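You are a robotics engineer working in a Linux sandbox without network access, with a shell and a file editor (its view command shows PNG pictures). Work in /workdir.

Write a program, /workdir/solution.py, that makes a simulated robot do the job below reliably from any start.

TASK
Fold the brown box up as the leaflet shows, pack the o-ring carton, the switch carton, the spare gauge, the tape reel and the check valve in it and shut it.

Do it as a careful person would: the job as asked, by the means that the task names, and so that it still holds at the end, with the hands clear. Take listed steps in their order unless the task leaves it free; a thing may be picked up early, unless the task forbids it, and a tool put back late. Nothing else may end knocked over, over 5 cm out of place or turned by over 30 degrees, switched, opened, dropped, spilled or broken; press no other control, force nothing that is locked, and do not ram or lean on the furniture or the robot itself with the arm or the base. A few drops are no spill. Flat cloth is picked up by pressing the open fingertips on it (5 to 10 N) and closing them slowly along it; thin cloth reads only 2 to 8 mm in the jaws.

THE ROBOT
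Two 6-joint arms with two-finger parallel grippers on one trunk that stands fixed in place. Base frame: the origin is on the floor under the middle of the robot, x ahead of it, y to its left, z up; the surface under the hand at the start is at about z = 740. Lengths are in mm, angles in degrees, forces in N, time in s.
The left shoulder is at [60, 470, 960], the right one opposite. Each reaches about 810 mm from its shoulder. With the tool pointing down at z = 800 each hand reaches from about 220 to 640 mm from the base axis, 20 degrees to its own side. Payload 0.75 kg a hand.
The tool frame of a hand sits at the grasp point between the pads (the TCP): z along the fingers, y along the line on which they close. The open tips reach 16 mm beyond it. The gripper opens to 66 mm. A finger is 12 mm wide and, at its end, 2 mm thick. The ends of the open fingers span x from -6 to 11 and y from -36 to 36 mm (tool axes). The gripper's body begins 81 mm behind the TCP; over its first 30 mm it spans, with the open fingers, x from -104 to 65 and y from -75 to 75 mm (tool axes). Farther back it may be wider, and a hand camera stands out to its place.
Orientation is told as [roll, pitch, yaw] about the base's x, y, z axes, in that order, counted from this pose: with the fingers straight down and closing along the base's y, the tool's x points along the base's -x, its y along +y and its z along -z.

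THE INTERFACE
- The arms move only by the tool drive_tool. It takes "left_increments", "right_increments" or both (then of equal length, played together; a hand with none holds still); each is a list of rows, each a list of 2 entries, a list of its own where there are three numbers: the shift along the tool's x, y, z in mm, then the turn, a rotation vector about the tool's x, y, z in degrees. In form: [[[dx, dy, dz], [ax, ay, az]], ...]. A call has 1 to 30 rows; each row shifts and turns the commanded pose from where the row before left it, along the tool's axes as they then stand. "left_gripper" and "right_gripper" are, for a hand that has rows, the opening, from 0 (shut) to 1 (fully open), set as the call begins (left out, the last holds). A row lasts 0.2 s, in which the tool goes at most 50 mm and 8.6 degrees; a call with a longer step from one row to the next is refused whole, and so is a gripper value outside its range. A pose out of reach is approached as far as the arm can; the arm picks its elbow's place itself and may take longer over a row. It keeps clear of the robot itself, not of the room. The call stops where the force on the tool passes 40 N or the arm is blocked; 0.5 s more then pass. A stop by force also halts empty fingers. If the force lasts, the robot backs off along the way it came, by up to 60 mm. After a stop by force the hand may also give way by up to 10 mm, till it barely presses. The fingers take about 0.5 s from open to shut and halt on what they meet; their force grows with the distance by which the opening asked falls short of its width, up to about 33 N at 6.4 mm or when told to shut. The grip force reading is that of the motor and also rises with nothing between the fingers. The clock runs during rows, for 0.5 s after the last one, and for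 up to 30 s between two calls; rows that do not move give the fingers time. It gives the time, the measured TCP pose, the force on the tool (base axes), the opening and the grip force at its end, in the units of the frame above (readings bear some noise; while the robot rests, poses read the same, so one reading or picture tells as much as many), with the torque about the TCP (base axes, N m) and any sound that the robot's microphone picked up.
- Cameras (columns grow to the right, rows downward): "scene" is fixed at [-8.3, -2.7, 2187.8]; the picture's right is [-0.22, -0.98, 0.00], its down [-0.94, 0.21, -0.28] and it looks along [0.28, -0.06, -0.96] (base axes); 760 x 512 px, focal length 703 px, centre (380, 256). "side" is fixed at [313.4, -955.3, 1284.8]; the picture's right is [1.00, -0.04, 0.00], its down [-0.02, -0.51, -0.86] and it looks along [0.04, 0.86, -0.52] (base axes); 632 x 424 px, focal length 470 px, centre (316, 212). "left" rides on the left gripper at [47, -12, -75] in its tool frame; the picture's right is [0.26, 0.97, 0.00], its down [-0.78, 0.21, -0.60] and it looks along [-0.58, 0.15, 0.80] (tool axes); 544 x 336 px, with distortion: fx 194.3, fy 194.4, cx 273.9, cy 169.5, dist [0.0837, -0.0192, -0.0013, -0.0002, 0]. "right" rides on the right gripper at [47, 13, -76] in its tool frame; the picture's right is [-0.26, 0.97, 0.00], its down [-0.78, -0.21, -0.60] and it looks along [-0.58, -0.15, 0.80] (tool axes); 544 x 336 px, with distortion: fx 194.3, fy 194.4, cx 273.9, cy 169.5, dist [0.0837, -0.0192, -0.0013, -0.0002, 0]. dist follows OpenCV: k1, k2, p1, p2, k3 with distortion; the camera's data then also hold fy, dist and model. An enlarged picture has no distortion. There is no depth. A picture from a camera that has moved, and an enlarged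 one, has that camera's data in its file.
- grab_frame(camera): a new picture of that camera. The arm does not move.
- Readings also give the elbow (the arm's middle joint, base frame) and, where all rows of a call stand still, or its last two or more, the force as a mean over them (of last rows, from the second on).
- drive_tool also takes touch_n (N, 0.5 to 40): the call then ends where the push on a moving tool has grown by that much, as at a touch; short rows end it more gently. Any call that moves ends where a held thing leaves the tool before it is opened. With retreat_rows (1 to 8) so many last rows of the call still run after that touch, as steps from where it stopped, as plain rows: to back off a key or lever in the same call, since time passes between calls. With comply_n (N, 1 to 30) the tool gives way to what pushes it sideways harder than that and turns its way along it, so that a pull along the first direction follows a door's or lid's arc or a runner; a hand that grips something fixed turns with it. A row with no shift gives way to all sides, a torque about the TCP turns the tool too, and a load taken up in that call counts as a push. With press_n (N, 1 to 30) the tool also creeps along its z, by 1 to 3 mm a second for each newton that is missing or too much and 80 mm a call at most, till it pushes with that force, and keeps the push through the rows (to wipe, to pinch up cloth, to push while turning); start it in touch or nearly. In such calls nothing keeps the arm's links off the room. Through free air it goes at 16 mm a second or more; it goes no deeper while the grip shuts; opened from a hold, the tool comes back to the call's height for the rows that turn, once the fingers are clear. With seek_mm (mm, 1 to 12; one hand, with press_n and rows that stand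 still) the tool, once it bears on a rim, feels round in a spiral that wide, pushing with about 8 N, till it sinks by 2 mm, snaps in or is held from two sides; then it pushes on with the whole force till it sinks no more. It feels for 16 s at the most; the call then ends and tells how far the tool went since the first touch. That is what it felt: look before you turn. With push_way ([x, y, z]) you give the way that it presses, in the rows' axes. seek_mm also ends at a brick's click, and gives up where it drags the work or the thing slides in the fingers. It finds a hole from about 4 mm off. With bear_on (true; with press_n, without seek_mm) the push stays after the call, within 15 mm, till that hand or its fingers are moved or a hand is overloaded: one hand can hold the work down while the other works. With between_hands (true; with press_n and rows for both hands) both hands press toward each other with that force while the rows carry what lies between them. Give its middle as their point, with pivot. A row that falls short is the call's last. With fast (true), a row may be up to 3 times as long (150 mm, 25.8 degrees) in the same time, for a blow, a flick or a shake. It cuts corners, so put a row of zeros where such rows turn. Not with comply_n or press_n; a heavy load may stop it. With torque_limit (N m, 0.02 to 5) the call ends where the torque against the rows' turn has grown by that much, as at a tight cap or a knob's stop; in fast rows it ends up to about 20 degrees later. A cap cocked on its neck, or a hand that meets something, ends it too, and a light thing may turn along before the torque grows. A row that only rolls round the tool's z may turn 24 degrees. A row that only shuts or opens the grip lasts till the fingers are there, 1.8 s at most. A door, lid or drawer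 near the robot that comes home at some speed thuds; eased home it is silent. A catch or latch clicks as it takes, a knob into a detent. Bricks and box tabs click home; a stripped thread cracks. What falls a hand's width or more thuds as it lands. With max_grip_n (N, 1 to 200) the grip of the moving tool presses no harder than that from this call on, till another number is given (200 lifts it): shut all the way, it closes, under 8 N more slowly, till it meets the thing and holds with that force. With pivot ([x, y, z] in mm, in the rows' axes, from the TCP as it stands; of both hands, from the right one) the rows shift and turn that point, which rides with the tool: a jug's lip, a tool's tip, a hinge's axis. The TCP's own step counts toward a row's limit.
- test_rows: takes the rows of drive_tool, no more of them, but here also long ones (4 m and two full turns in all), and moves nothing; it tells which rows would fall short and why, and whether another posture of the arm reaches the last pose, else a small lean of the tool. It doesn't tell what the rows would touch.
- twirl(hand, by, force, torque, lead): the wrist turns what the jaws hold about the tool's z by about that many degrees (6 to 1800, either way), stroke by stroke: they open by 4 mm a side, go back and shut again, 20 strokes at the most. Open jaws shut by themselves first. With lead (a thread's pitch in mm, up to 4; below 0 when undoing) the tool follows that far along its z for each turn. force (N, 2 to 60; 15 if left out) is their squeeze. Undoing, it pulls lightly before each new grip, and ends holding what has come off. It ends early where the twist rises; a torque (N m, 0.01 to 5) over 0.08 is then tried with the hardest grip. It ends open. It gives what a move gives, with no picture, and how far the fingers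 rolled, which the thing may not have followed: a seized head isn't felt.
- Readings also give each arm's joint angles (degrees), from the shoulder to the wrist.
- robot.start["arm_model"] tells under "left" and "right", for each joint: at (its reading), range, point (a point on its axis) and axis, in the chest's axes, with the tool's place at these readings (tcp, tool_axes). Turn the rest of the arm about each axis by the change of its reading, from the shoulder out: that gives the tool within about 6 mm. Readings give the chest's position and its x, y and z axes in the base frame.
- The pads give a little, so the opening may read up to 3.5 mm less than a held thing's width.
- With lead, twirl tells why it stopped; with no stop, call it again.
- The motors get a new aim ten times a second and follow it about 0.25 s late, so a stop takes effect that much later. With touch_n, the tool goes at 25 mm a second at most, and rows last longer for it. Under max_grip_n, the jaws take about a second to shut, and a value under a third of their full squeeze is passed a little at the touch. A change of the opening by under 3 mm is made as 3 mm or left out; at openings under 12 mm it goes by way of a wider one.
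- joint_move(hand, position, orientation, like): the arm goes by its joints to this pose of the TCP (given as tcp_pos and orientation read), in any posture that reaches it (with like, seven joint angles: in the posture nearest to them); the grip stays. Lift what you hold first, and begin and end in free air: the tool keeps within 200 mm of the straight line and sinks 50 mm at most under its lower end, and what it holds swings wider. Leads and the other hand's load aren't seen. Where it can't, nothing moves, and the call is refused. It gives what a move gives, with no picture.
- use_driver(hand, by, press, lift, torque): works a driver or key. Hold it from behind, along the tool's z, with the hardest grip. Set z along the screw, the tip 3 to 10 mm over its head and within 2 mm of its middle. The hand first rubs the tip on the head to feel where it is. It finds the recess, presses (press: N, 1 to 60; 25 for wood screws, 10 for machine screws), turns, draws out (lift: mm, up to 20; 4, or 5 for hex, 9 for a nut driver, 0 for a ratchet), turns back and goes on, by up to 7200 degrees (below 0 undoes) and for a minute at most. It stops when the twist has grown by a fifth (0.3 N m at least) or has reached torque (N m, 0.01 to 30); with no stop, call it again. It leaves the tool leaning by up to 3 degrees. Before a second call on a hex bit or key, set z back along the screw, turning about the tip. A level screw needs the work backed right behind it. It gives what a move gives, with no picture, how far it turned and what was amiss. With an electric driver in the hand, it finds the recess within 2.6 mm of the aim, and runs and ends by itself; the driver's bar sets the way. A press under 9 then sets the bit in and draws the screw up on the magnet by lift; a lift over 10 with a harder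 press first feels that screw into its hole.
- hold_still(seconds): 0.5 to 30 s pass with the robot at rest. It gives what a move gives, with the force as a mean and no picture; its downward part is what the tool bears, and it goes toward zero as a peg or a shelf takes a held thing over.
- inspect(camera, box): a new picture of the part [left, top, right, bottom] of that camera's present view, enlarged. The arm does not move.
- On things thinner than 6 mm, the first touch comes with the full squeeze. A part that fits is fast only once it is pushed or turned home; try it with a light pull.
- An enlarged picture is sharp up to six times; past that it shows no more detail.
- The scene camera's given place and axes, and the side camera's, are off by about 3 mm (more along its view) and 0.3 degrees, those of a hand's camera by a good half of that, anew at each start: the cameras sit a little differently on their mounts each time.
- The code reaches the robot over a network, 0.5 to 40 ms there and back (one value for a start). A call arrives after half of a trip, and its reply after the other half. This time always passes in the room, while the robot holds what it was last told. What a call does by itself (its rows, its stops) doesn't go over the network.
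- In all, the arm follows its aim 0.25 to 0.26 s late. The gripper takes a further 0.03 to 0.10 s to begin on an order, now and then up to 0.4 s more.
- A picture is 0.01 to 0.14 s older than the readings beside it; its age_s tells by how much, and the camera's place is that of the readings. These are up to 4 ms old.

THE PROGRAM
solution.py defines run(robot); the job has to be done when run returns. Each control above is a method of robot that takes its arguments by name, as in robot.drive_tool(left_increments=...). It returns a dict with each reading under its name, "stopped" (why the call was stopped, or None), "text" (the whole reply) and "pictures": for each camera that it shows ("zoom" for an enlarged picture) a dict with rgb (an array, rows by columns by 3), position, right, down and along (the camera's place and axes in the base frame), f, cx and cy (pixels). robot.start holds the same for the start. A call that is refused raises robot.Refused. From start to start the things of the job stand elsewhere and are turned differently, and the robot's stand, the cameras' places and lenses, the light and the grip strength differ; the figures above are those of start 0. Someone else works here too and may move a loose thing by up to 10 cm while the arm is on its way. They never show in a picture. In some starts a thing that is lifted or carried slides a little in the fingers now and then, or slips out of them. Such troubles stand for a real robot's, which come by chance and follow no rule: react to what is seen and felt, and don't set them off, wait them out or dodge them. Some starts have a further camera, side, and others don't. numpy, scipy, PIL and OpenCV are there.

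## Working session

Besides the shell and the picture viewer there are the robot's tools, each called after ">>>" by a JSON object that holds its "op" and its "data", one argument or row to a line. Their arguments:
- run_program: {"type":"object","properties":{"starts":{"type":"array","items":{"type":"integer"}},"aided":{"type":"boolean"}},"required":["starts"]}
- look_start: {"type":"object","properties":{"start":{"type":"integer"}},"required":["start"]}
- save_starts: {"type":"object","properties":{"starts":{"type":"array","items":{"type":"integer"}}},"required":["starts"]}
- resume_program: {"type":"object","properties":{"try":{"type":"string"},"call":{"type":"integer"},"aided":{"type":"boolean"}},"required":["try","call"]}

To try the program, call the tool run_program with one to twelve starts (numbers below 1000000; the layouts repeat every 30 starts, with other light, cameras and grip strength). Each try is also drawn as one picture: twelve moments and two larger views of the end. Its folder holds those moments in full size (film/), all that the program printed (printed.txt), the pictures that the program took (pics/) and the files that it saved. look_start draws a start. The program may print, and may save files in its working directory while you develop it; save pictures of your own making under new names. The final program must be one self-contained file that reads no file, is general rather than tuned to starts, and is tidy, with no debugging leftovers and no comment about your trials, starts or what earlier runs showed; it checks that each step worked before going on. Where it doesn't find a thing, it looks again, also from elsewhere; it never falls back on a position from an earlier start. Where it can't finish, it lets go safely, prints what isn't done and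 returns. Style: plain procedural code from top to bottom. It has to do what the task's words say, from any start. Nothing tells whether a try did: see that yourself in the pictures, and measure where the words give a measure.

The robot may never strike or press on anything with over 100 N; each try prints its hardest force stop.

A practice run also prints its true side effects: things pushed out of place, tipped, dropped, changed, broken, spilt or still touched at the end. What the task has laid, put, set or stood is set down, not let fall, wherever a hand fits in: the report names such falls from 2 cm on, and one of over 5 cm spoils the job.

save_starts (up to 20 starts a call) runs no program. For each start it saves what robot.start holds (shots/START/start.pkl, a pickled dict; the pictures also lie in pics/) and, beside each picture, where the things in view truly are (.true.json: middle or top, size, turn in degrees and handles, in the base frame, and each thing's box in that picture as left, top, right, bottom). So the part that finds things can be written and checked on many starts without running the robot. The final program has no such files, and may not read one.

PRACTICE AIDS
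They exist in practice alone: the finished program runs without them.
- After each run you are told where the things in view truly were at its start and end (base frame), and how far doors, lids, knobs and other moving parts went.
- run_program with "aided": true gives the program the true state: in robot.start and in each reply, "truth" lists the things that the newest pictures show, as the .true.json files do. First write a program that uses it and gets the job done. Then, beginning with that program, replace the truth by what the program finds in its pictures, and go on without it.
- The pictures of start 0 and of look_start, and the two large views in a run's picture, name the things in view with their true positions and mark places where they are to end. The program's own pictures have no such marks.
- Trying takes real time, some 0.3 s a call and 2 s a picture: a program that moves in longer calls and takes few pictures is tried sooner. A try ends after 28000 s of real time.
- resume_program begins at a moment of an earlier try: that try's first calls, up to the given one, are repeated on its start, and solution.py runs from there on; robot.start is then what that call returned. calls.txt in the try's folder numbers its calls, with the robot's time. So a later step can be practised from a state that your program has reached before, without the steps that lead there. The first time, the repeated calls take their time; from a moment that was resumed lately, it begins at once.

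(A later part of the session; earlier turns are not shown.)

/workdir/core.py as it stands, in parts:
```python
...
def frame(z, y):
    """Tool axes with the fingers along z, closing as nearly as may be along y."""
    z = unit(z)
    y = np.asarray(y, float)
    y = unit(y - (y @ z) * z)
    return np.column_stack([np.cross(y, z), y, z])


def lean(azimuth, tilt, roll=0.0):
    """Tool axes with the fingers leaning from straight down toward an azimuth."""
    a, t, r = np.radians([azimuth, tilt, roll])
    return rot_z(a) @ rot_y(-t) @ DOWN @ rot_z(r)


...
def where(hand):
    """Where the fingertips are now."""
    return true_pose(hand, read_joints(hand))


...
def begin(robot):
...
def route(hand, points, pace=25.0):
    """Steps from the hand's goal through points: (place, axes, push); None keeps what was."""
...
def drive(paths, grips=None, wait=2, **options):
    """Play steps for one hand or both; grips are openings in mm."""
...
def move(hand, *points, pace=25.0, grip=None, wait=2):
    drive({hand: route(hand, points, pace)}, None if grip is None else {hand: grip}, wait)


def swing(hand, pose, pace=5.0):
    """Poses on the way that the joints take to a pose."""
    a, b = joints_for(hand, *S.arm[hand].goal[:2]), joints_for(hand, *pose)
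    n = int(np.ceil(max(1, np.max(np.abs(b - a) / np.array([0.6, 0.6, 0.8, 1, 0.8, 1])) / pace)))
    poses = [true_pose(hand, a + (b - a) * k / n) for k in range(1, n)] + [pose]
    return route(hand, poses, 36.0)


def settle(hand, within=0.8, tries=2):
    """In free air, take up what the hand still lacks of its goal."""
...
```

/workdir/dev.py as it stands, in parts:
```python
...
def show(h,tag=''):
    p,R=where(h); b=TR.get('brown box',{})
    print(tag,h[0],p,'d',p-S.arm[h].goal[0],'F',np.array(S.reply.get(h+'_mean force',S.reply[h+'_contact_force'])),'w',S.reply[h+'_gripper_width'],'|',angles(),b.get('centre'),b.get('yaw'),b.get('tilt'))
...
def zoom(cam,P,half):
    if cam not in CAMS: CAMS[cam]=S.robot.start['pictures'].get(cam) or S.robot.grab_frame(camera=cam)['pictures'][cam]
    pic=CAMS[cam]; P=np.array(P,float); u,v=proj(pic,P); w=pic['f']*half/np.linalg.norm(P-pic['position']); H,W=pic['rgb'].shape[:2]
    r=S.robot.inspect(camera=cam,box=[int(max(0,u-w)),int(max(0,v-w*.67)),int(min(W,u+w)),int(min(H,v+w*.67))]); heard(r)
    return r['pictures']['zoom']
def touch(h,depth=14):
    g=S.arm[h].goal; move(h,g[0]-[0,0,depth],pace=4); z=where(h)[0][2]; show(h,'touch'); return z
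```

>>> {"op": "run_program", "data": {
  "starts": [11],
  "aided": true
}}

```text
start 11: the program crashed; ended at 22 s after 11 calls; force stops 0; side effects: spares box is still touched; spares box right side is still touched; picture: runs/016_start11/film.png
truly, at the start (base frame, mm): brown box middle [451.0, 29.0, 741.0], turned 180.0 degrees; o-ring carton middle [356.0, 317.0, 750.0], turned 5.0 degrees; brown box inside top [451.0, 27.0, 743.0], turned 180.0 degrees; switch carton middle [476.0, -413.0, 750.0], turned 175.0 degrees; spare gauge middle [365.0, -374.0, 751.0], turned -156.0 degrees; tape reel middle [500.0, 465.0, 748.0], turned 98.0 degrees; check valve middle [576.0, -376.0, 750.0], turned -162.0 degrees; brown box right front ear middle [324.0, 142.0, 741.0], turned to -0.0 degrees (shut 90.0, open 0.0); brown box right side middle [323.0, 29.0, 741.0], turned to 0.0 degrees (shut 90.0, open 0.0); brown box front wall middle [452.0, 142.0, 741.0], turned to -0.0 degrees (shut 90.0, open 0.0); brown box right back ear middle [323.0, -83.0, 741.0], turned to 0.0 degrees (shut 90.0, open 0.0); brown box right lid wing middle [333.0, -195.0, 741.0], turned to 0.0 degrees (shut 90.0, open 0.0); brown box wall top middle [452.0, 172.0, 741.0], turned to -0.0 degrees (shut 90.0, open 0.0); brown box inner wall middle [452.0, 201.0, 741.0], turned to -0.0 degrees (shut 90.0, open 0.0); brown box back wall middle [451.0, -85.0, 741.0], turned to -0.0 degrees (shut 90.0, open 0.0); brown box lid middle [450.0, -193.0, 741.0], turned to 0.0 degrees (shut 90.0, open 0.0)
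truly, at the end (base frame, mm): brown box middle [454.0, 30.0, 741.0], turned -179.0 degrees; o-ring carton middle [356.0, 317.0, 750.0], turned 5.0 degrees; brown box inside top [454.0, 28.0, 743.0], turned -179.0 degrees; switch carton middle [476.0, -413.0, 750.0], turned 175.0 degrees; spare gauge middle [365.0, -374.0, 751.0], turned -156.0 degrees; tape reel middle [500.0, 465.0, 748.0], turned 98.0 degrees; check valve middle [576.0, -376.0, 750.0], turned -162.0 degrees; brown box right side middle [326.0, 28.0, 741.0], turned to -0.0 degrees (shut 90.0, open 0.0); brown box right back ear middle [328.0, -85.0, 742.0], turned to 0.3 degrees (shut 90.0, open 0.0); brown box left side middle [582.0, 31.0, 742.0], turned to 0.2 degrees (shut 90.0, open 0.0); brown box front wall middle [452.0, 143.0, 742.0], turned to 0.0 degrees (shut 90.0, open 0.0); brown box back wall middle [456.0, -84.0, 741.0], turned to 0.0 degrees (shut 90.0, open 0.0); brown box wall top middle [452.0, 173.0, 742.0], turned to -0.0 degrees (shut 90.0, open 0.0); brown box right front ear middle [324.0, 140.0, 742.0], turned to 0.0 degrees (shut 90.0, open 0.0); brown box left front ear middle [580.0, 144.0, 742.0], turned to 0.1 degrees (shut 90.0, open 0.0); brown box left back ear middle [584.0, -81.0, 742.0], turned to 0.0 degrees (shut 90.0, open 0.0)
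truly, parts that move: brown box right front ear turns from 90 (shut) to 0 (open) degrees: -0 at the start, -0 to -0 on the way, 0 at the end; brown box right side turns from 90 (shut) to 0 (open) degrees: 0 at the start, 0 to 0.1 on the way, -0 at the end; brown box front wall turns from 90 (shut) to 0 (open) degrees: -0 at the start, -0 to 0.1 on the way, 0 at the end; brown box right back ear turns from 90 (shut) to 0 (open) degrees: 0 at the start, 0 to 0.3 on the way, 0.3 at the end; brown box right lid wing turns from 90 (shut) to 0 (open) degrees: 0 at the start, 0 to 0 on the way, 0 at the end; brown box wall top turns from 90 (shut) to 0 (open) degrees: -0 at the start, -0 to -0 on the way, -0 at the end; brown box inner wall turns from 90 (shut) to 0 (open) degrees: -0 at the start, -0 to -0 on the way, -0 at the end; brown box back wall turns from 90 (shut) to 0 (open) degrees: -0 at the start, -0 to 0.1 on the way, 0 at the end
 l [489.1  31.2 747.8] d [-0.9  1.2 -0.2] F [ 4.1 -4.9 15.1] w 0.0 |  [451.0, 29.0, 741.0] 180.0 0
 r [321.8  -0.7 755.9] d [-0.6  0.2 -0.4] F [0.8 0.6 0.7] w 65.9 |  [451.0, 30.0, 741.0] 180.0 0
touch r [321.   -1.2 745.6] d [-1.4 -0.3  3.3] F [-1.3 -3.1  7.5] w 65.9 |  [451.0, 30.0, 741.0] 180.0 0
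 r [331.5  -2.5 747. ] d [ 1.1 -1.6  1.4] F [-16.8  -1.   -1. ] w 66.2 |  [452.0, 30.0, 741.0] -180.0 0
       l [485.7  31.9 747.7] d [-4.3  1.9 -0.3] F [13.  -0.6 16.8] w 0.0 |  [452.0, 30.0, 741.0] -180.0 0
  !! left hand out of reach, approached as far as the arm can: row 1 (row 1: the arm would meet the other arm; short by 7.0 mm and 1.0 degrees)
Traceback (most recent call last):
  File "solution.py", line 15, in run
    st(*[arc(a) for a in range(0,41,4)],pace=5)
    ~~^^^^^^^^^^^^^^^^^^^^^^^^^^^^^^^^^^^^^^^^^
  File "solution.py", line 10, in st
    a=route(Rt,pts,pace); drive({Rt:a,L:[(PL,RL,FZ-0.9*s[2]*[1,1,0]) for s in a]}); zoom('side',[340,0,770.],110); show(Rt); show(L,'      ')
                          ~~~~~^^^^^^^^^^^^^^^^^^^^^^^^^^^^^^^^^^^^^^^^^^^^^^^^^^^
  File "<string>", line 186, in drive
<run_path>.Trouble: 0.0, 81.8, -12.9, 41.8, -20.4]
right_elbow: [173.9, -244.9, 1132.9]
left joints allow a turn about the tool's z of: [150.0, -190.0]
right joints allow a turn about the tool's z of: [0.0, -150.0]
chest position: [-0.4, 0.1, 960.1]
chest axes: [[1.0, 0.0, 0.0005], [0.0, 1.0, 0.0], [-0.0005, 0.0, 1.0]]
```

```bash
cd /workdir; ls; cat core.py; cat dev.py; cat solution.py
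```

```text
core.py
dev.py
idfit.py
lib.py
mont.py
pics
runs
shots
solution.py
start0
v
from types import SimpleNamespace

import cv2
import numpy as np
from scipy.optimize import least_squares
from scipy.spatial.transform import Rotation

HANDS = ("left", "right")
SHOULDER = {"left": np.array([60.0, 470.0, 960.0]), "right": np.array([60.0, -470.0, 960.0])}
SENSE = {"left": -1.0, "right": 1.0}
DOWN = np.diag([-1.0, 1.0, -1.0])
TIP = np.array([2.5, 0.0, 16.0])
UP = np.array([0.0, 0.0, 1.0])
STIFFNESS = np.array([43.0, 265.0, 227.0, 10.4, 37.0, 10.4])
TABLE = 740.0

S = SimpleNamespace()


class Trouble(Exception):
    """A step that cannot be finished."""


def unit(v):
    v = np.asarray(v, float)
    return v / np.linalg.norm(v)


def turn(axis, degrees):
    return cv2.Rodrigues(np.asarray(axis, float) * np.radians(degrees))[0]


def rot_y(a):
    c, s = np.cos(a), np.sin(a)
    return np.array([[c, 0, s], [0, 1, 0], [-s, 0, c]])


def rot_z(a):
    c, s = np.cos(a), np.sin(a)
    return np.array([[c, -s, 0], [s, c, 0], [0, 0, 1]])


def rotvec(R):
    return Rotation.from_matrix(R).as_rotvec()


def wrap(degrees):
    return (degrees + 180.0) % 360.0 - 180.0


def frame(z, y):
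    """Tool axes with the fingers along z, closing as nearly as may be along y."""
    z = unit(z)
    y = np.asarray(y, float)
    y = unit(y - (y @ z) * z)
    return np.column_stack([np.cross(y, z), y, z])


def lean(azimuth, tilt, roll=0.0):
    """Tool axes with the fingers leaning from straight down toward an azimuth."""
    a, t, r = np.radians([azimuth, tilt, roll])
    return rot_z(a) @ rot_y(-t) @ DOWN @ rot_z(r)


def forward(hand, q):
    """Fingertip pose, and the elbow's and wrist's places, at these joint angles."""
    a = np.radians(q)
    waist = rot_z(SENSE[hand] * a[0])
    fore = waist @ rot_y(a[1] + a[2])
    R = fore @ rot_z(SENSE[hand] * a[3]) @ rot_y(a[4]) @ rot_z(SENSE[hand] * a[5])
    elbow = SHOULDER[hand] + waist @ rot_y(a[1]) @ [59.5, 0.0, 300.0]
    wrist = elbow + 300.0 * fore[:, 2]
    return wrist + 200.0 * R[:, 2] + R @ TIP, R, elbow, wrist


def inverse(hand, p, R):
    """Joint angles for a fingertip pose, elbow up; also the shoulder-to-wrist span."""
    w = p - R @ TIP - 200.0 * R[:, 2] - SHOULDER[hand]
    azimuth, span = np.arctan2(w[1], w[0]), np.linalg.norm(w)
    upper, kink = np.hypot(300.0, 59.5), np.arctan2(59.5, 300.0)
    bend = np.arccos(np.clip((span**2 - upper**2 - 300.0**2) / (600.0 * upper), -1, 1))
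    lift = np.arctan2(np.hypot(w[0], w[1]), w[2]) - kink
    lift -= np.arctan2(300.0 * np.sin(bend), upper + 300.0 * np.cos(bend))
    M = (rot_z(azimuth) @ rot_y(lift + bend + kink)).T @ R
    s = SENSE[hand]
    q = [s * azimuth, lift, bend + kink, s * np.arctan2(M[1, 2], M[0, 2]),
         np.arccos(np.clip(M[2, 2], -1, 1)), s * np.arctan2(M[2, 1], -M[2, 0])]
    return np.degrees(q), span


def sag_and_play(q):
    """How far each joint rests from its aim under gravity, and its friction's dead band."""
    a = np.radians(q)
    fore = np.sin(a[1] + a[2])
    hand = fore * np.cos(a[4]) + np.cos(a[1] + a[2]) * np.sin(a[4]) * np.cos(a[3])
    lift = 0.87 * np.sin(a[1]) + 0.95 * fore + 0.15 * hand - 0.12
    sag = np.array([0, lift, 0.37 * fore + 0.16 * hand + 0.25, 0, 0, 0])
    return sag, np.array([0.24, 0.25 + 0.38 * lift, 0.4, 0.09, 0.06, 0.28])


def give(hand, q, force):
    """The joints' deflection (degrees) at which the fingertip pushes with this force."""
    p = forward(hand, q)[0]
    levers = np.array([forward(hand, q + 0.01 * e)[0] - p for e in np.eye(6)])
    return np.degrees(levers @ force / np.radians(0.01) / 1000.0 / STIFFNESS)


def read_joints(hand):
    R = Rotation.from_euler("xyz", S.reply[hand + "_orientation"], degrees=True).as_matrix() @ DOWN
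    return inverse(hand, np.array(S.reply[hand + "_tcp_pos"]) + R @ TIP, R)[0]


def true_pose(hand, q):
    return forward(hand, q)[:2]


def joints_for(hand, p, R):
    return inverse(hand, p, R)[0]


def where(hand):
    """Where the fingertips are now."""
    return true_pose(hand, read_joints(hand))


def take_over(hand, command):
    """Start steering a hand whose commanded joint angles are known."""
    q = read_joints(hand)
    S.arm[hand] = SimpleNamespace(command=forward(hand, command)[:2], wish=q, way=np.zeros(6),
                                  trim=np.zeros(6), goal=(*true_pose(hand, q), np.zeros(3)))


def begin(robot):
    S.robot, S.reply, S.arm = robot, robot.start, {}
    for hand in HANDS:
        p, R = forward(hand, read_joints(hand))[:2]
        S.reply = robot.joint_move(hand=hand, position=(p - R @ TIP + 15 * UP).tolist(),
                                   orientation=Rotation.from_matrix(R @ DOWN).as_euler("xyz", degrees=True).tolist())
        take_over(hand, inverse(hand, p + 15 * UP, R)[0])


def line(start, end, pace):
    """Steps (place, axes, push), one for each row, on the straight way between two steps."""
    spin = rotvec(end[1] @ start[1].T)
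    n = int(np.ceil(max(1, np.linalg.norm(end[0] - start[0]) / pace,
                        np.linalg.norm(end[2] - start[2]) / 2.5,
                        np.degrees(np.linalg.norm(spin)) / min(6.0, 0.6 * pace + 1.0))))
    return [(start[0] + (end[0] - start[0]) * k / n, cv2.Rodrigues(spin * k / n)[0] @ start[1],
             start[2] + (end[2] - start[2]) * k / n) for k in range(1, n + 1)]


def route(hand, points, pace=25.0):
    """Steps from the hand's goal through points: (place, axes, push); None keeps what was."""
    steps = [S.arm[hand].goal]
    for point in points:
        point = (point + (None, None))[:3] if isinstance(point, tuple) else (point, None, None)
        end = tuple(old if new is None else np.asarray(new, float) for old, new in zip(steps[-1], point))
        steps += line(steps[-1], end, pace)
    return steps[1:]


def row_for(hand, step):
    """The row that brings the hand to its next step, allowing for sag and friction."""
    arm = S.arm[hand]
    q = joints_for(hand, step[0], step[1])
    wish = q + give(hand, q, step[2]) if step[2].any() else q
    arm.way = np.clip(arm.way + (wish - arm.wish) / 0.05, -1, 1)
    sag, play = sag_and_play(q)
    p, R = forward(hand, wish - sag + play * arm.way + arm.trim)[:2]
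    p0, R0 = arm.command
    arm.command, arm.wish, arm.goal = (p, R), wish, step
    return [(R0.T @ (p - R @ TIP - p0 + R0 @ TIP)).tolist(), np.degrees(rotvec(R0.T @ R)).tolist()]


def drive(paths, grips=None, wait=2, **options):
    """Play steps for one hand or both; grips are openings in mm."""
    count = max(len(path) for path in paths.values()) + wait
    rows = {hand: [row_for(hand, step) for step in path] + [[[0, 0, 0], [0, 0, 0]]] * (count - len(path))
            for hand, path in paths.items()}
    for k in range(0, count, 30):
        call = {hand + "_increments": rows[hand][k:k + 30] for hand in rows}
        call.update({hand + "_gripper": opening / 66.0 for hand, opening in (grips or {}).items()})
        S.reply = S.robot.drive_tool(**call, **options)
        heard(S.reply)
        if S.reply["stopped"] or "out of reach" in S.reply["text"]:
            raise Trouble(S.reply["text"][-300:])


def heard(reply):
    pass


def move(hand, *points, pace=25.0, grip=None, wait=2):
    drive({hand: route(hand, points, pace)}, None if grip is None else {hand: grip}, wait)


def swing(hand, pose, pace=5.0):
    """Poses on the way that the joints take to a pose."""
    a, b = joints_for(hand, *S.arm[hand].goal[:2]), joints_for(hand, *pose)
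    n = int(np.ceil(max(1, np.max(np.abs(b - a) / np.array([0.6, 0.6, 0.8, 1, 0.8, 1])) / pace)))
    poses = [true_pose(hand, a + (b - a) * k / n) for k in range(1, n)] + [pose]
    return route(hand, poses, 36.0)


def settle(hand, within=0.8, tries=2):
    """In free air, take up what the hand still lacks of its goal."""
    arm = S.arm[hand]
    for _ in range(tries):
        if np.linalg.norm(where(hand)[0] - arm.goal[0]) < within:
            return
        q = read_joints(hand)
        arm.trim += arm.wish - q
        arm.wish = q
        drive({hand: [arm.goal]})
import pickle
np.set_printoptions(precision=1,suppress=True,linewidth=170)
TR={}
def heard(r):
    for t in r.get('truth',[]): TR[t['name']]=t
    for l in r['text'].split('\n'):
        if not l.startswith(('time_s','left_','right_','chest','left joints allow','right joints allow','taken')) and 'times;' not in l: print('  !!',l)
SHORT={'right side':'RS','left side':'LS','right front ear':'RFE','left front ear':'LFE','right back ear':'RBE','left back ear':'LBE','front wall':'FW','wall top':'WT','inner wall':'IW','back wall':'BW','lid':'LID','lid flap':'FL','right lid wing':'RW','left lid wing':'LW'}
def angles(): return ' '.join('%s=%.0f'%(SHORT[n[10:]],t['now']) for n,t in TR.items() if 'now' in t and abs(t['now'])>0.5)
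def show(h,tag=''):
    p,R=where(h); b=TR.get('brown box',{})
    print(tag,h[0],p,'d',p-S.arm[h].goal[0],'F',np.array(S.reply.get(h+'_mean force',S.reply[h+'_contact_force'])),'w',S.reply[h+'_gripper_width'],'|',angles(),b.get('centre'),b.get('yaw'),b.get('tilt'))
def proj(pic,P):
    D=np.asarray(P,float)-np.asarray(pic['position']); z=D@pic['along']
    return pic['cx']+pic['f']*(D@pic['right'])/z,pic['cy']+pic['f']*(D@pic['down'])/z
CAMS={}
def zoom(cam,P,half):
    if cam not in CAMS: CAMS[cam]=S.robot.start['pictures'].get(cam) or S.robot.grab_frame(camera=cam)['pictures'][cam]
    pic=CAMS[cam]; P=np.array(P,float); u,v=proj(pic,P); w=pic['f']*half/np.linalg.norm(P-pic['position']); H,W=pic['rgb'].shape[:2]
    r=S.robot.inspect(camera=cam,box=[int(max(0,u-w)),int(max(0,v-w*.67)),int(min(W,u+w)),int(min(H,v+w*.67))]); heard(r)
    return r['pictures']['zoom']
def touch(h,depth=14):
    g=S.arm[h].goal; move(h,g[0]-[0,0,depth],pace=4); z=where(h)[0][2]; show(h,'touch'); return z
for f in ('core','dev'): exec(open(f'/workdir/{f}.py').read())
def run(robot):
    begin(robot); L,Rt='left','right'
    RL=lean(-55,30); PL=np.array([490,30,748.]); FZ=np.array([0,0,-15.])
    drive({L:swing(L,(PL+[0,0,50],RL))},{L:0}); move(L,PL+[0,0,10],PL,(PL,None,FZ),pace=8); show(L)
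    R=frame([0.2,0.15,-1],[-1,0,0]); P=np.array([290,0,740.])-33*R[:,1]
    drive({Rt:swing(Rt,(P+[10,0,60],R))},{Rt:66}); move(Rt,P+[0,0,10]); settle(Rt); show(Rt)
    z=touch(Rt); P[2]=z
    def st(*pts,pace=3):
        a=route(Rt,pts,pace); drive({Rt:a,L:[(PL,RL,FZ-0.9*s[2]*[1,1,0]) for s in a]}); zoom('side',[340,0,770.],110); show(Rt); show(L,'      ')
    st(P,(P+[8,0,0],None,[0,0,-1]),(P+[8,0,0],None,[7,0,-1]))
    E=where(Rt)[0]; E[2]=z; H=E+[53,0,0]
    def arc(a,F=9):
        d=np.array([-np.cos(np.radians(a)),0,np.sin(np.radians(a))]); return (H+53*d,None,-F*d+2*np.array([d[2],0,-d[0]])*min(1,a/8))
    st(*[arc(a) for a in range(0,41,4)],pace=5)
    st(arc(50,5),arc(55,0))
    zero=np.zeros(3)
    st((H+[-50,0,30],None,zero),pace=5)
    for x in (-12,0,10,20):
        st(H+[x,0,30],pace=5); st(H+[-35,0,30],pace=5)
    robot.hold_still(seconds=20); st(H+[-35,0,30])
```

View /workdir/runs/016_start11/film.png

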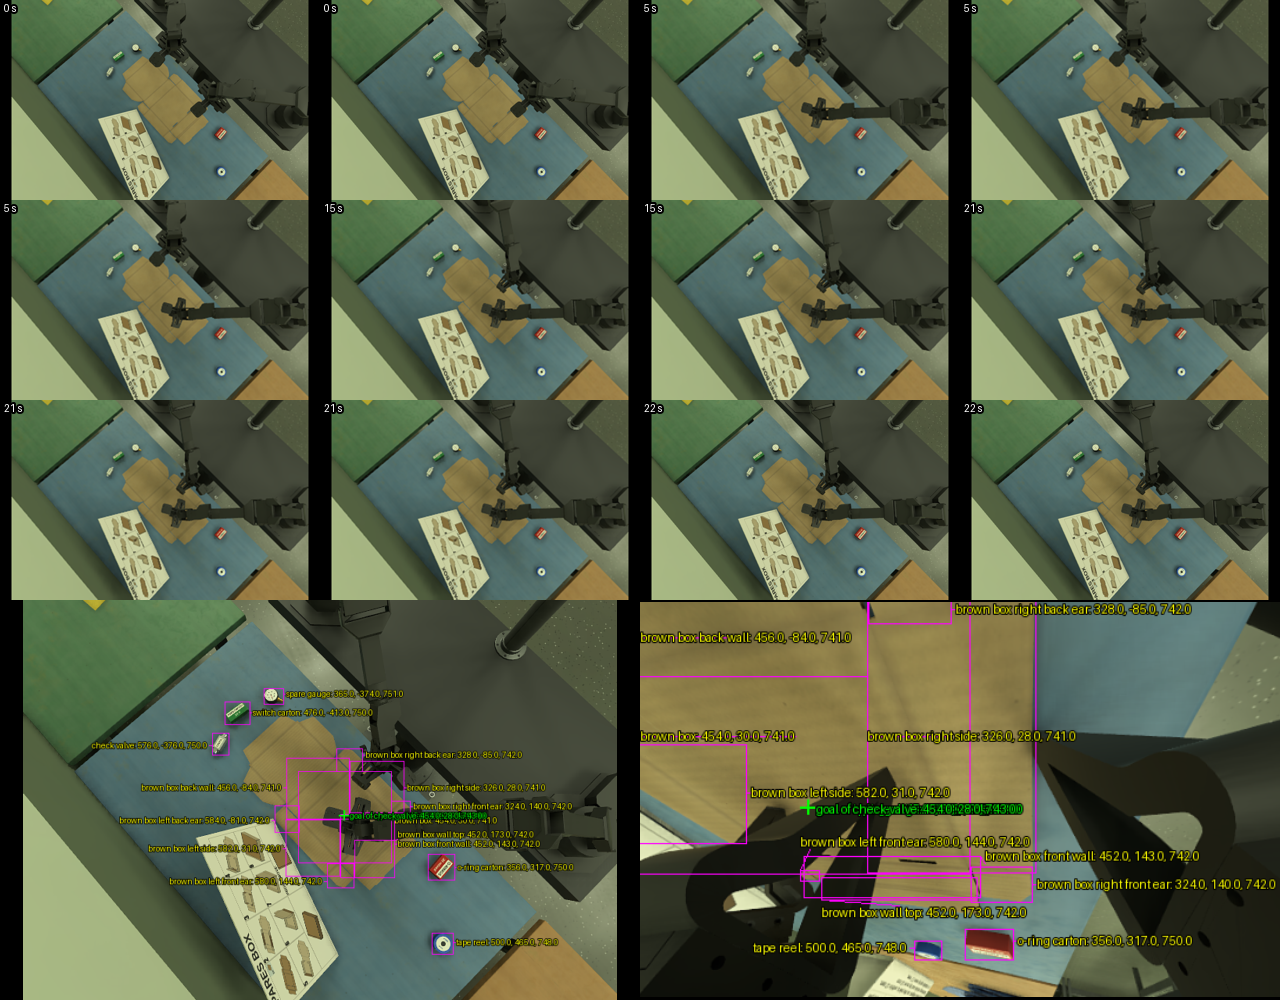

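```bash
cd /workdir; ls runs; ls v; cat runs/016_start11/printed.txt | head -40; ls shots/11 shots/11/pics; python3 -c "
import json
d=json.load(open('shots/11/pics/000_scene.true.json'))
print(json.dumps(d)[:3000])"
```

```text
002_start0
003_start7
004_start11
005_start0
006_start0
007_start11
008_start11
009_start11
010_start11
011_start11
012_start11
012_start3
013_start8
014_start11
015_start11
016_start11
a.png
rect_raw.png
 l [489.1  31.2 747.8] d [-0.9  1.2 -0.2] F [ 4.1 -4.9 15.1] w 0.0 |  [451.0, 29.0, 741.0] 180.0 0
 r [321.8  -0.7 755.9] d [-0.6  0.2 -0.4] F [0.8 0.6 0.7] w 65.9 |  [451.0, 30.0, 741.0] 180.0 0
touch r [321.   -1.2 745.6] d [-1.4 -0.3  3.3] F [-1.3 -3.1  7.5] w 65.9 |  [451.0, 30.0, 741.0] 180.0 0
 r [331.5  -2.5 747. ] d [ 1.1 -1.6  1.4] F [-16.8  -1.   -1. ] w 66.2 |  [452.0, 30.0, 741.0] -180.0 0
       l [485.7  31.9 747.7] d [-4.3  1.9 -0.3] F [13.  -0.6 16.8] w 0.0 |  [452.0, 30.0, 741.0] -180.0 0
  !! left hand out of reach, approached as far as the arm can: row 1 (row 1: the arm would meet the other arm; short by 7.0 mm and 1.0 degrees)
Traceback (most recent call last):
  File "solution.py", line 15, in run
    st(*[arc(a) for a in range(0,41,4)],pace=5)
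    ~~^^^^^^^^^^^^^^^^^^^^^^^^^^^^^^^^^^^^^^^^^
  File "solution.py", line 10, in st
    a=route(Rt,pts,pace); drive({Rt:a,L:[(PL,RL,FZ-0.9*s[2]*[1,1,0]) for s in a]}); zoom('side',[340,0,770.],110); show(Rt); show(L,'      ')
                          ~~~~~^^^^^^^^^^^^^^^^^^^^^^^^^^^^^^^^^^^^^^^^^^^^^^^^^^^
  File "<string>", line 186, in drive
<run_path>.Trouble: 0.0, 81.8, -12.9, 41.8, -20.4]
right_elbow: [173.9, -244.9, 1132.9]
left joints allow a turn about the tool's z of: [150.0, -190.0]
right joints allow a turn about the tool's z of: [0.0, -150.0]
chest position: [-0.4, 0.1, 960.1]
chest axes: [[1.0, 0.0, 0.0005], [0.0, 1.0, 0.0], [-0.0005, 0.0, 1.0]]
shots/11:
pics
start.pkl

shots/11/pics:
000_left.json
000_left.png
000_left.true.json
000_right.json
000_right.png
000_right.true.json
000_scene.json
000_scene.png
000_scene.true.json
000_side.json
000_side.png
000_side.true.json
{"time_s": 0.0, "things": [{"name": "brown box", "centre": [451.0, 29.0, 741.0], "size": [203.0, 173.0, 3.0], "yaw": 180.0, "tilt": 0, "foot_top_z": [740.0, 743.0], "box": [353, 218, 467, 336]}, {"name": "o-ring carton", "centre": [356.0, 317.0, 750.0], "size": [60.0, 40.0, 20.0], "yaw": 5.0, "tilt": 0, "foot_top_z": [740.0, 760.0], "box": [518, 325, 552, 358]}, {"name": "brown box inside", "top": [451.0, 27.0, 743.0], "size": [176.0, 136.0], "yaw": 180.0}, {"name": "switch carton", "centre": [476.0, -413.0, 750.0], "size": [65.0, 30.0, 20.0], "yaw": 175.0, "tilt": 0, "foot_top_z": [740.0, 760.0], "box": [258, 130, 290, 159]}, {"name": "spare gauge", "centre": [365.0, -374.0, 751.0], "size": [42.0, 57.0, 22.0], "yaw": -156.0, "tilt": 0, "foot_top_z": [740.0, 762.0], "box": [308, 113, 333, 133]}, {"name": "tape reel", "centre": [500.0, 465.0, 748.0], "size": [52.0, 52.0, 17.0], "yaw": 98.0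, "tilt": 0, "foot_top_z": [740.0, 757.0], "box": [523, 426, 550, 453]}, {"name": "check valve", "centre": [576.0, -376.0, 750.0], "size": [68.0, 24.0, 20.0], "yaw": -162.0, "tilt": 0, "foot_top_z": [740.0, 760.0], "box": [242, 170, 263, 198]}, {"name": "brown box right front ear", "centre": [324.0, 142.0, 741.0], "handles": [[328.0, 165.0, 741.0]], "moves": "turns", "axis": [1.0, 0.0, 0.0], "pivot": [323.0, 113.0, 741.0], "now": -0.0, "shut_open": [90.0, 0.0]}, {"name": "brown box right side", "centre": [323.0, 29.0, 741.0], "moves": "turns", "axis": [0.0, 1.0, 0.0], "pivot": [350.0, 29.0, 741.0], "now": 0.0, "shut_open": [90.0, 0.0], "box": [420, 204, 487, 268]}, {"name": "brown box front wall", "centre": [452.0, 142.0, 741.0], "moves": "turns", "axis": [1.0, 0.0, 0.0], "pivot": [452.0, 115.0, 741.0], "now": -0.0, "shut_open": [90.0, 0.0], "box": [406, 285, 477, 354]}, {"name": "brown box right back ear", "centre": [323.0, -83.0, 741.0], "handles": [[327.0, -106.0, 741.0]], "moves": "turns", "axis": [-1.0, 0.0, 0.0], "pivot": [322.0, -54.0, 741.0], "now": 0.0, "shut_open": [90.0, 0.0], "box": [403, 189, 436, 218]}, {"name": "brown box right lid wing", "centre": [333.0, -195.0, 741.0], "handles": [[316.0, -208.0, 741.0]], "moves": "turns", "axis": [0.0, 1.0, 0.0], "pivot": [353.0, -192.0, 741.0], "now": 0.0, "shut_open": [90.0, 0.0], "box": [373, 161, 403, 201]}, {"name": "brown box wall top", "centre": [452.0, 172.0, 741.0], "moves": "turns", "axis": [1.0, 0.0, 0.0], "pivot": [452.0, 168.0, 741.0], "now": -0.0, "shut_open": [90.0, 0.0], "box": [423, 293, 489, 355]}, {"name": "brown box inner wall", "centre": [452.0, 201.0, 741.0], "handles": [[452.0, 219.0, 741.0]], "moves": "turns", "axis": [1.0, 0.0, 0.0], "pivot": [452.0, 175.0, 741.0], "now": -0.0, "shut_open": [90.0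, 0.0], "box": [426, 294, 505, 371]}, {"name": "brown box back wall", "centre": [451.0, -85.0, 741.0], "moves": "turns", "axis": [-1.0, 0.0, 0.0], "pivot": [451.0, -58.0, 741.0], "now": -0.0, "shut_open": [90.0, 0.0], "box": [337, 201, 418, 278]}, {"name": "brown box lid", "centre": [450.0, -193
```

```bash
cd /workdir; ls runs/002_start0/pics runs/003_start7/pics | head -60; ls runs/016_start11
```

```text
runs/002_start0/pics:
000_left.json
000_left.png
000_right.json
000_right.png
000_scene.json
000_scene.png
000_side.json
000_side.png
001_zoom.json
001_zoom.png
002_zoom.json
002_zoom.png
003_zoom.json
003_zoom.png
004_zoom.json
004_zoom.png
005_zoom.json
005_zoom.png
006_zoom.json
006_zoom.png
007_zoom.json
007_zoom.png
008_zoom.json
008_zoom.png
009_zoom.json
009_zoom.png
010_zoom.json
010_zoom.png
011_zoom.json
011_zoom.png
012_zoom.json
012_zoom.png

runs/003_start7/pics:
000_left.json
000_left.png
000_right.json
000_right.png
000_scene.json
000_scene.png
000_side.json
000_side.png
002_scene.json
002_scene.png
005_zoom.json
005_zoom.png
007_side.json
007_side.png
calls.txt
film
film.png
pics
printed.txt
solution.py
```

View /workdir/v/rect_raw.png

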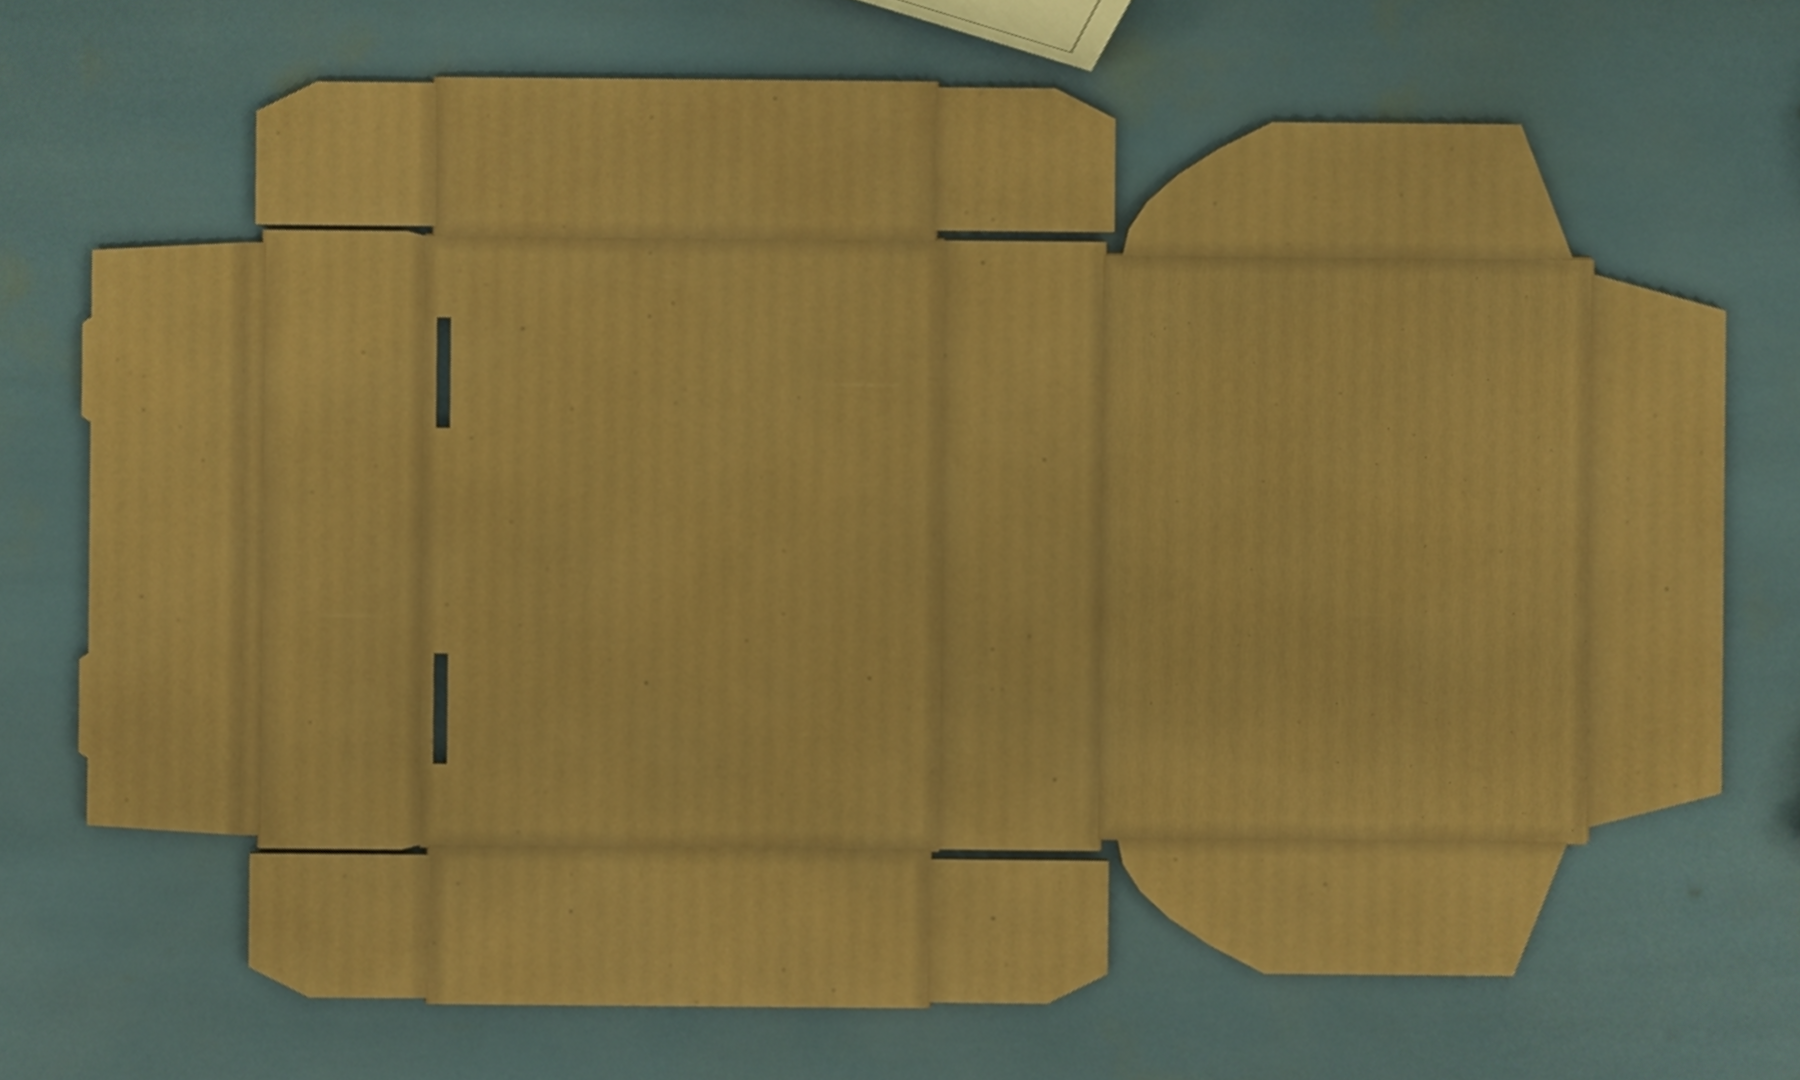

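```bash
cd /workdir; cat > solution.py <<'E'
for f in ('core','dev'): exec(open(f'/workdir/{f}.py').read())
def run(robot):
    begin(robot); L,Rt='left','right'
    RL=lean(-75,42); PL=np.array([470,85,748.]); FZ=np.array([0,0,-15.])
    drive({L:swing(L,(PL+[0,0,50],RL))},{L:0}); move(L,PL+[0,0,10],PL,(PL,None,FZ),pace=8); show(L)
    R=frame([0.12,0.3,-1],[-1,0,0]); P=np.array([290,-10,740.])-33*R[:,1]
    drive({Rt:swing(Rt,(P+[10,0,60],R))},{Rt:66}); move(Rt,P+[0,0,10]); settle(Rt); show(Rt)
    z=touch(Rt); P[2]=z
    def st(*pts,pace=3,pic=True):
        a=route(Rt,pts,pace); drive({Rt:a,L:[(PL,RL,FZ-0.9*s[2]*[1,1,0]) for s in a]})
        if pic: zoom('side',[340,0,770.],110)
        show(Rt); show(L,'      ')
    st(P,(P+[8,0,0],None,[0,0,-2]),(P+[8,0,0],None,[9,0,-2]))
    E=where(Rt)[0]; E[2]=z; H=E+[53,0,0]
    def arc(a,F=10):
        d=np.array([-np.cos(np.radians(a)),0,np.sin(np.radians(a))]); return (H+53*d,None,-F*d+2*np.array([d[2],0,-d[0]])*min(1,a/8))
    st(*[arc(a) for a in range(0,31,5)],pace=6)
    st(*[arc(a) for a in range(35,61,5)],pace=6)
    zero=np.zeros(3)
    st((H+[-50,0,50],None,zero),pace=5)
    st(H+[-60,0,30])
E
```

```text
(no output)
```

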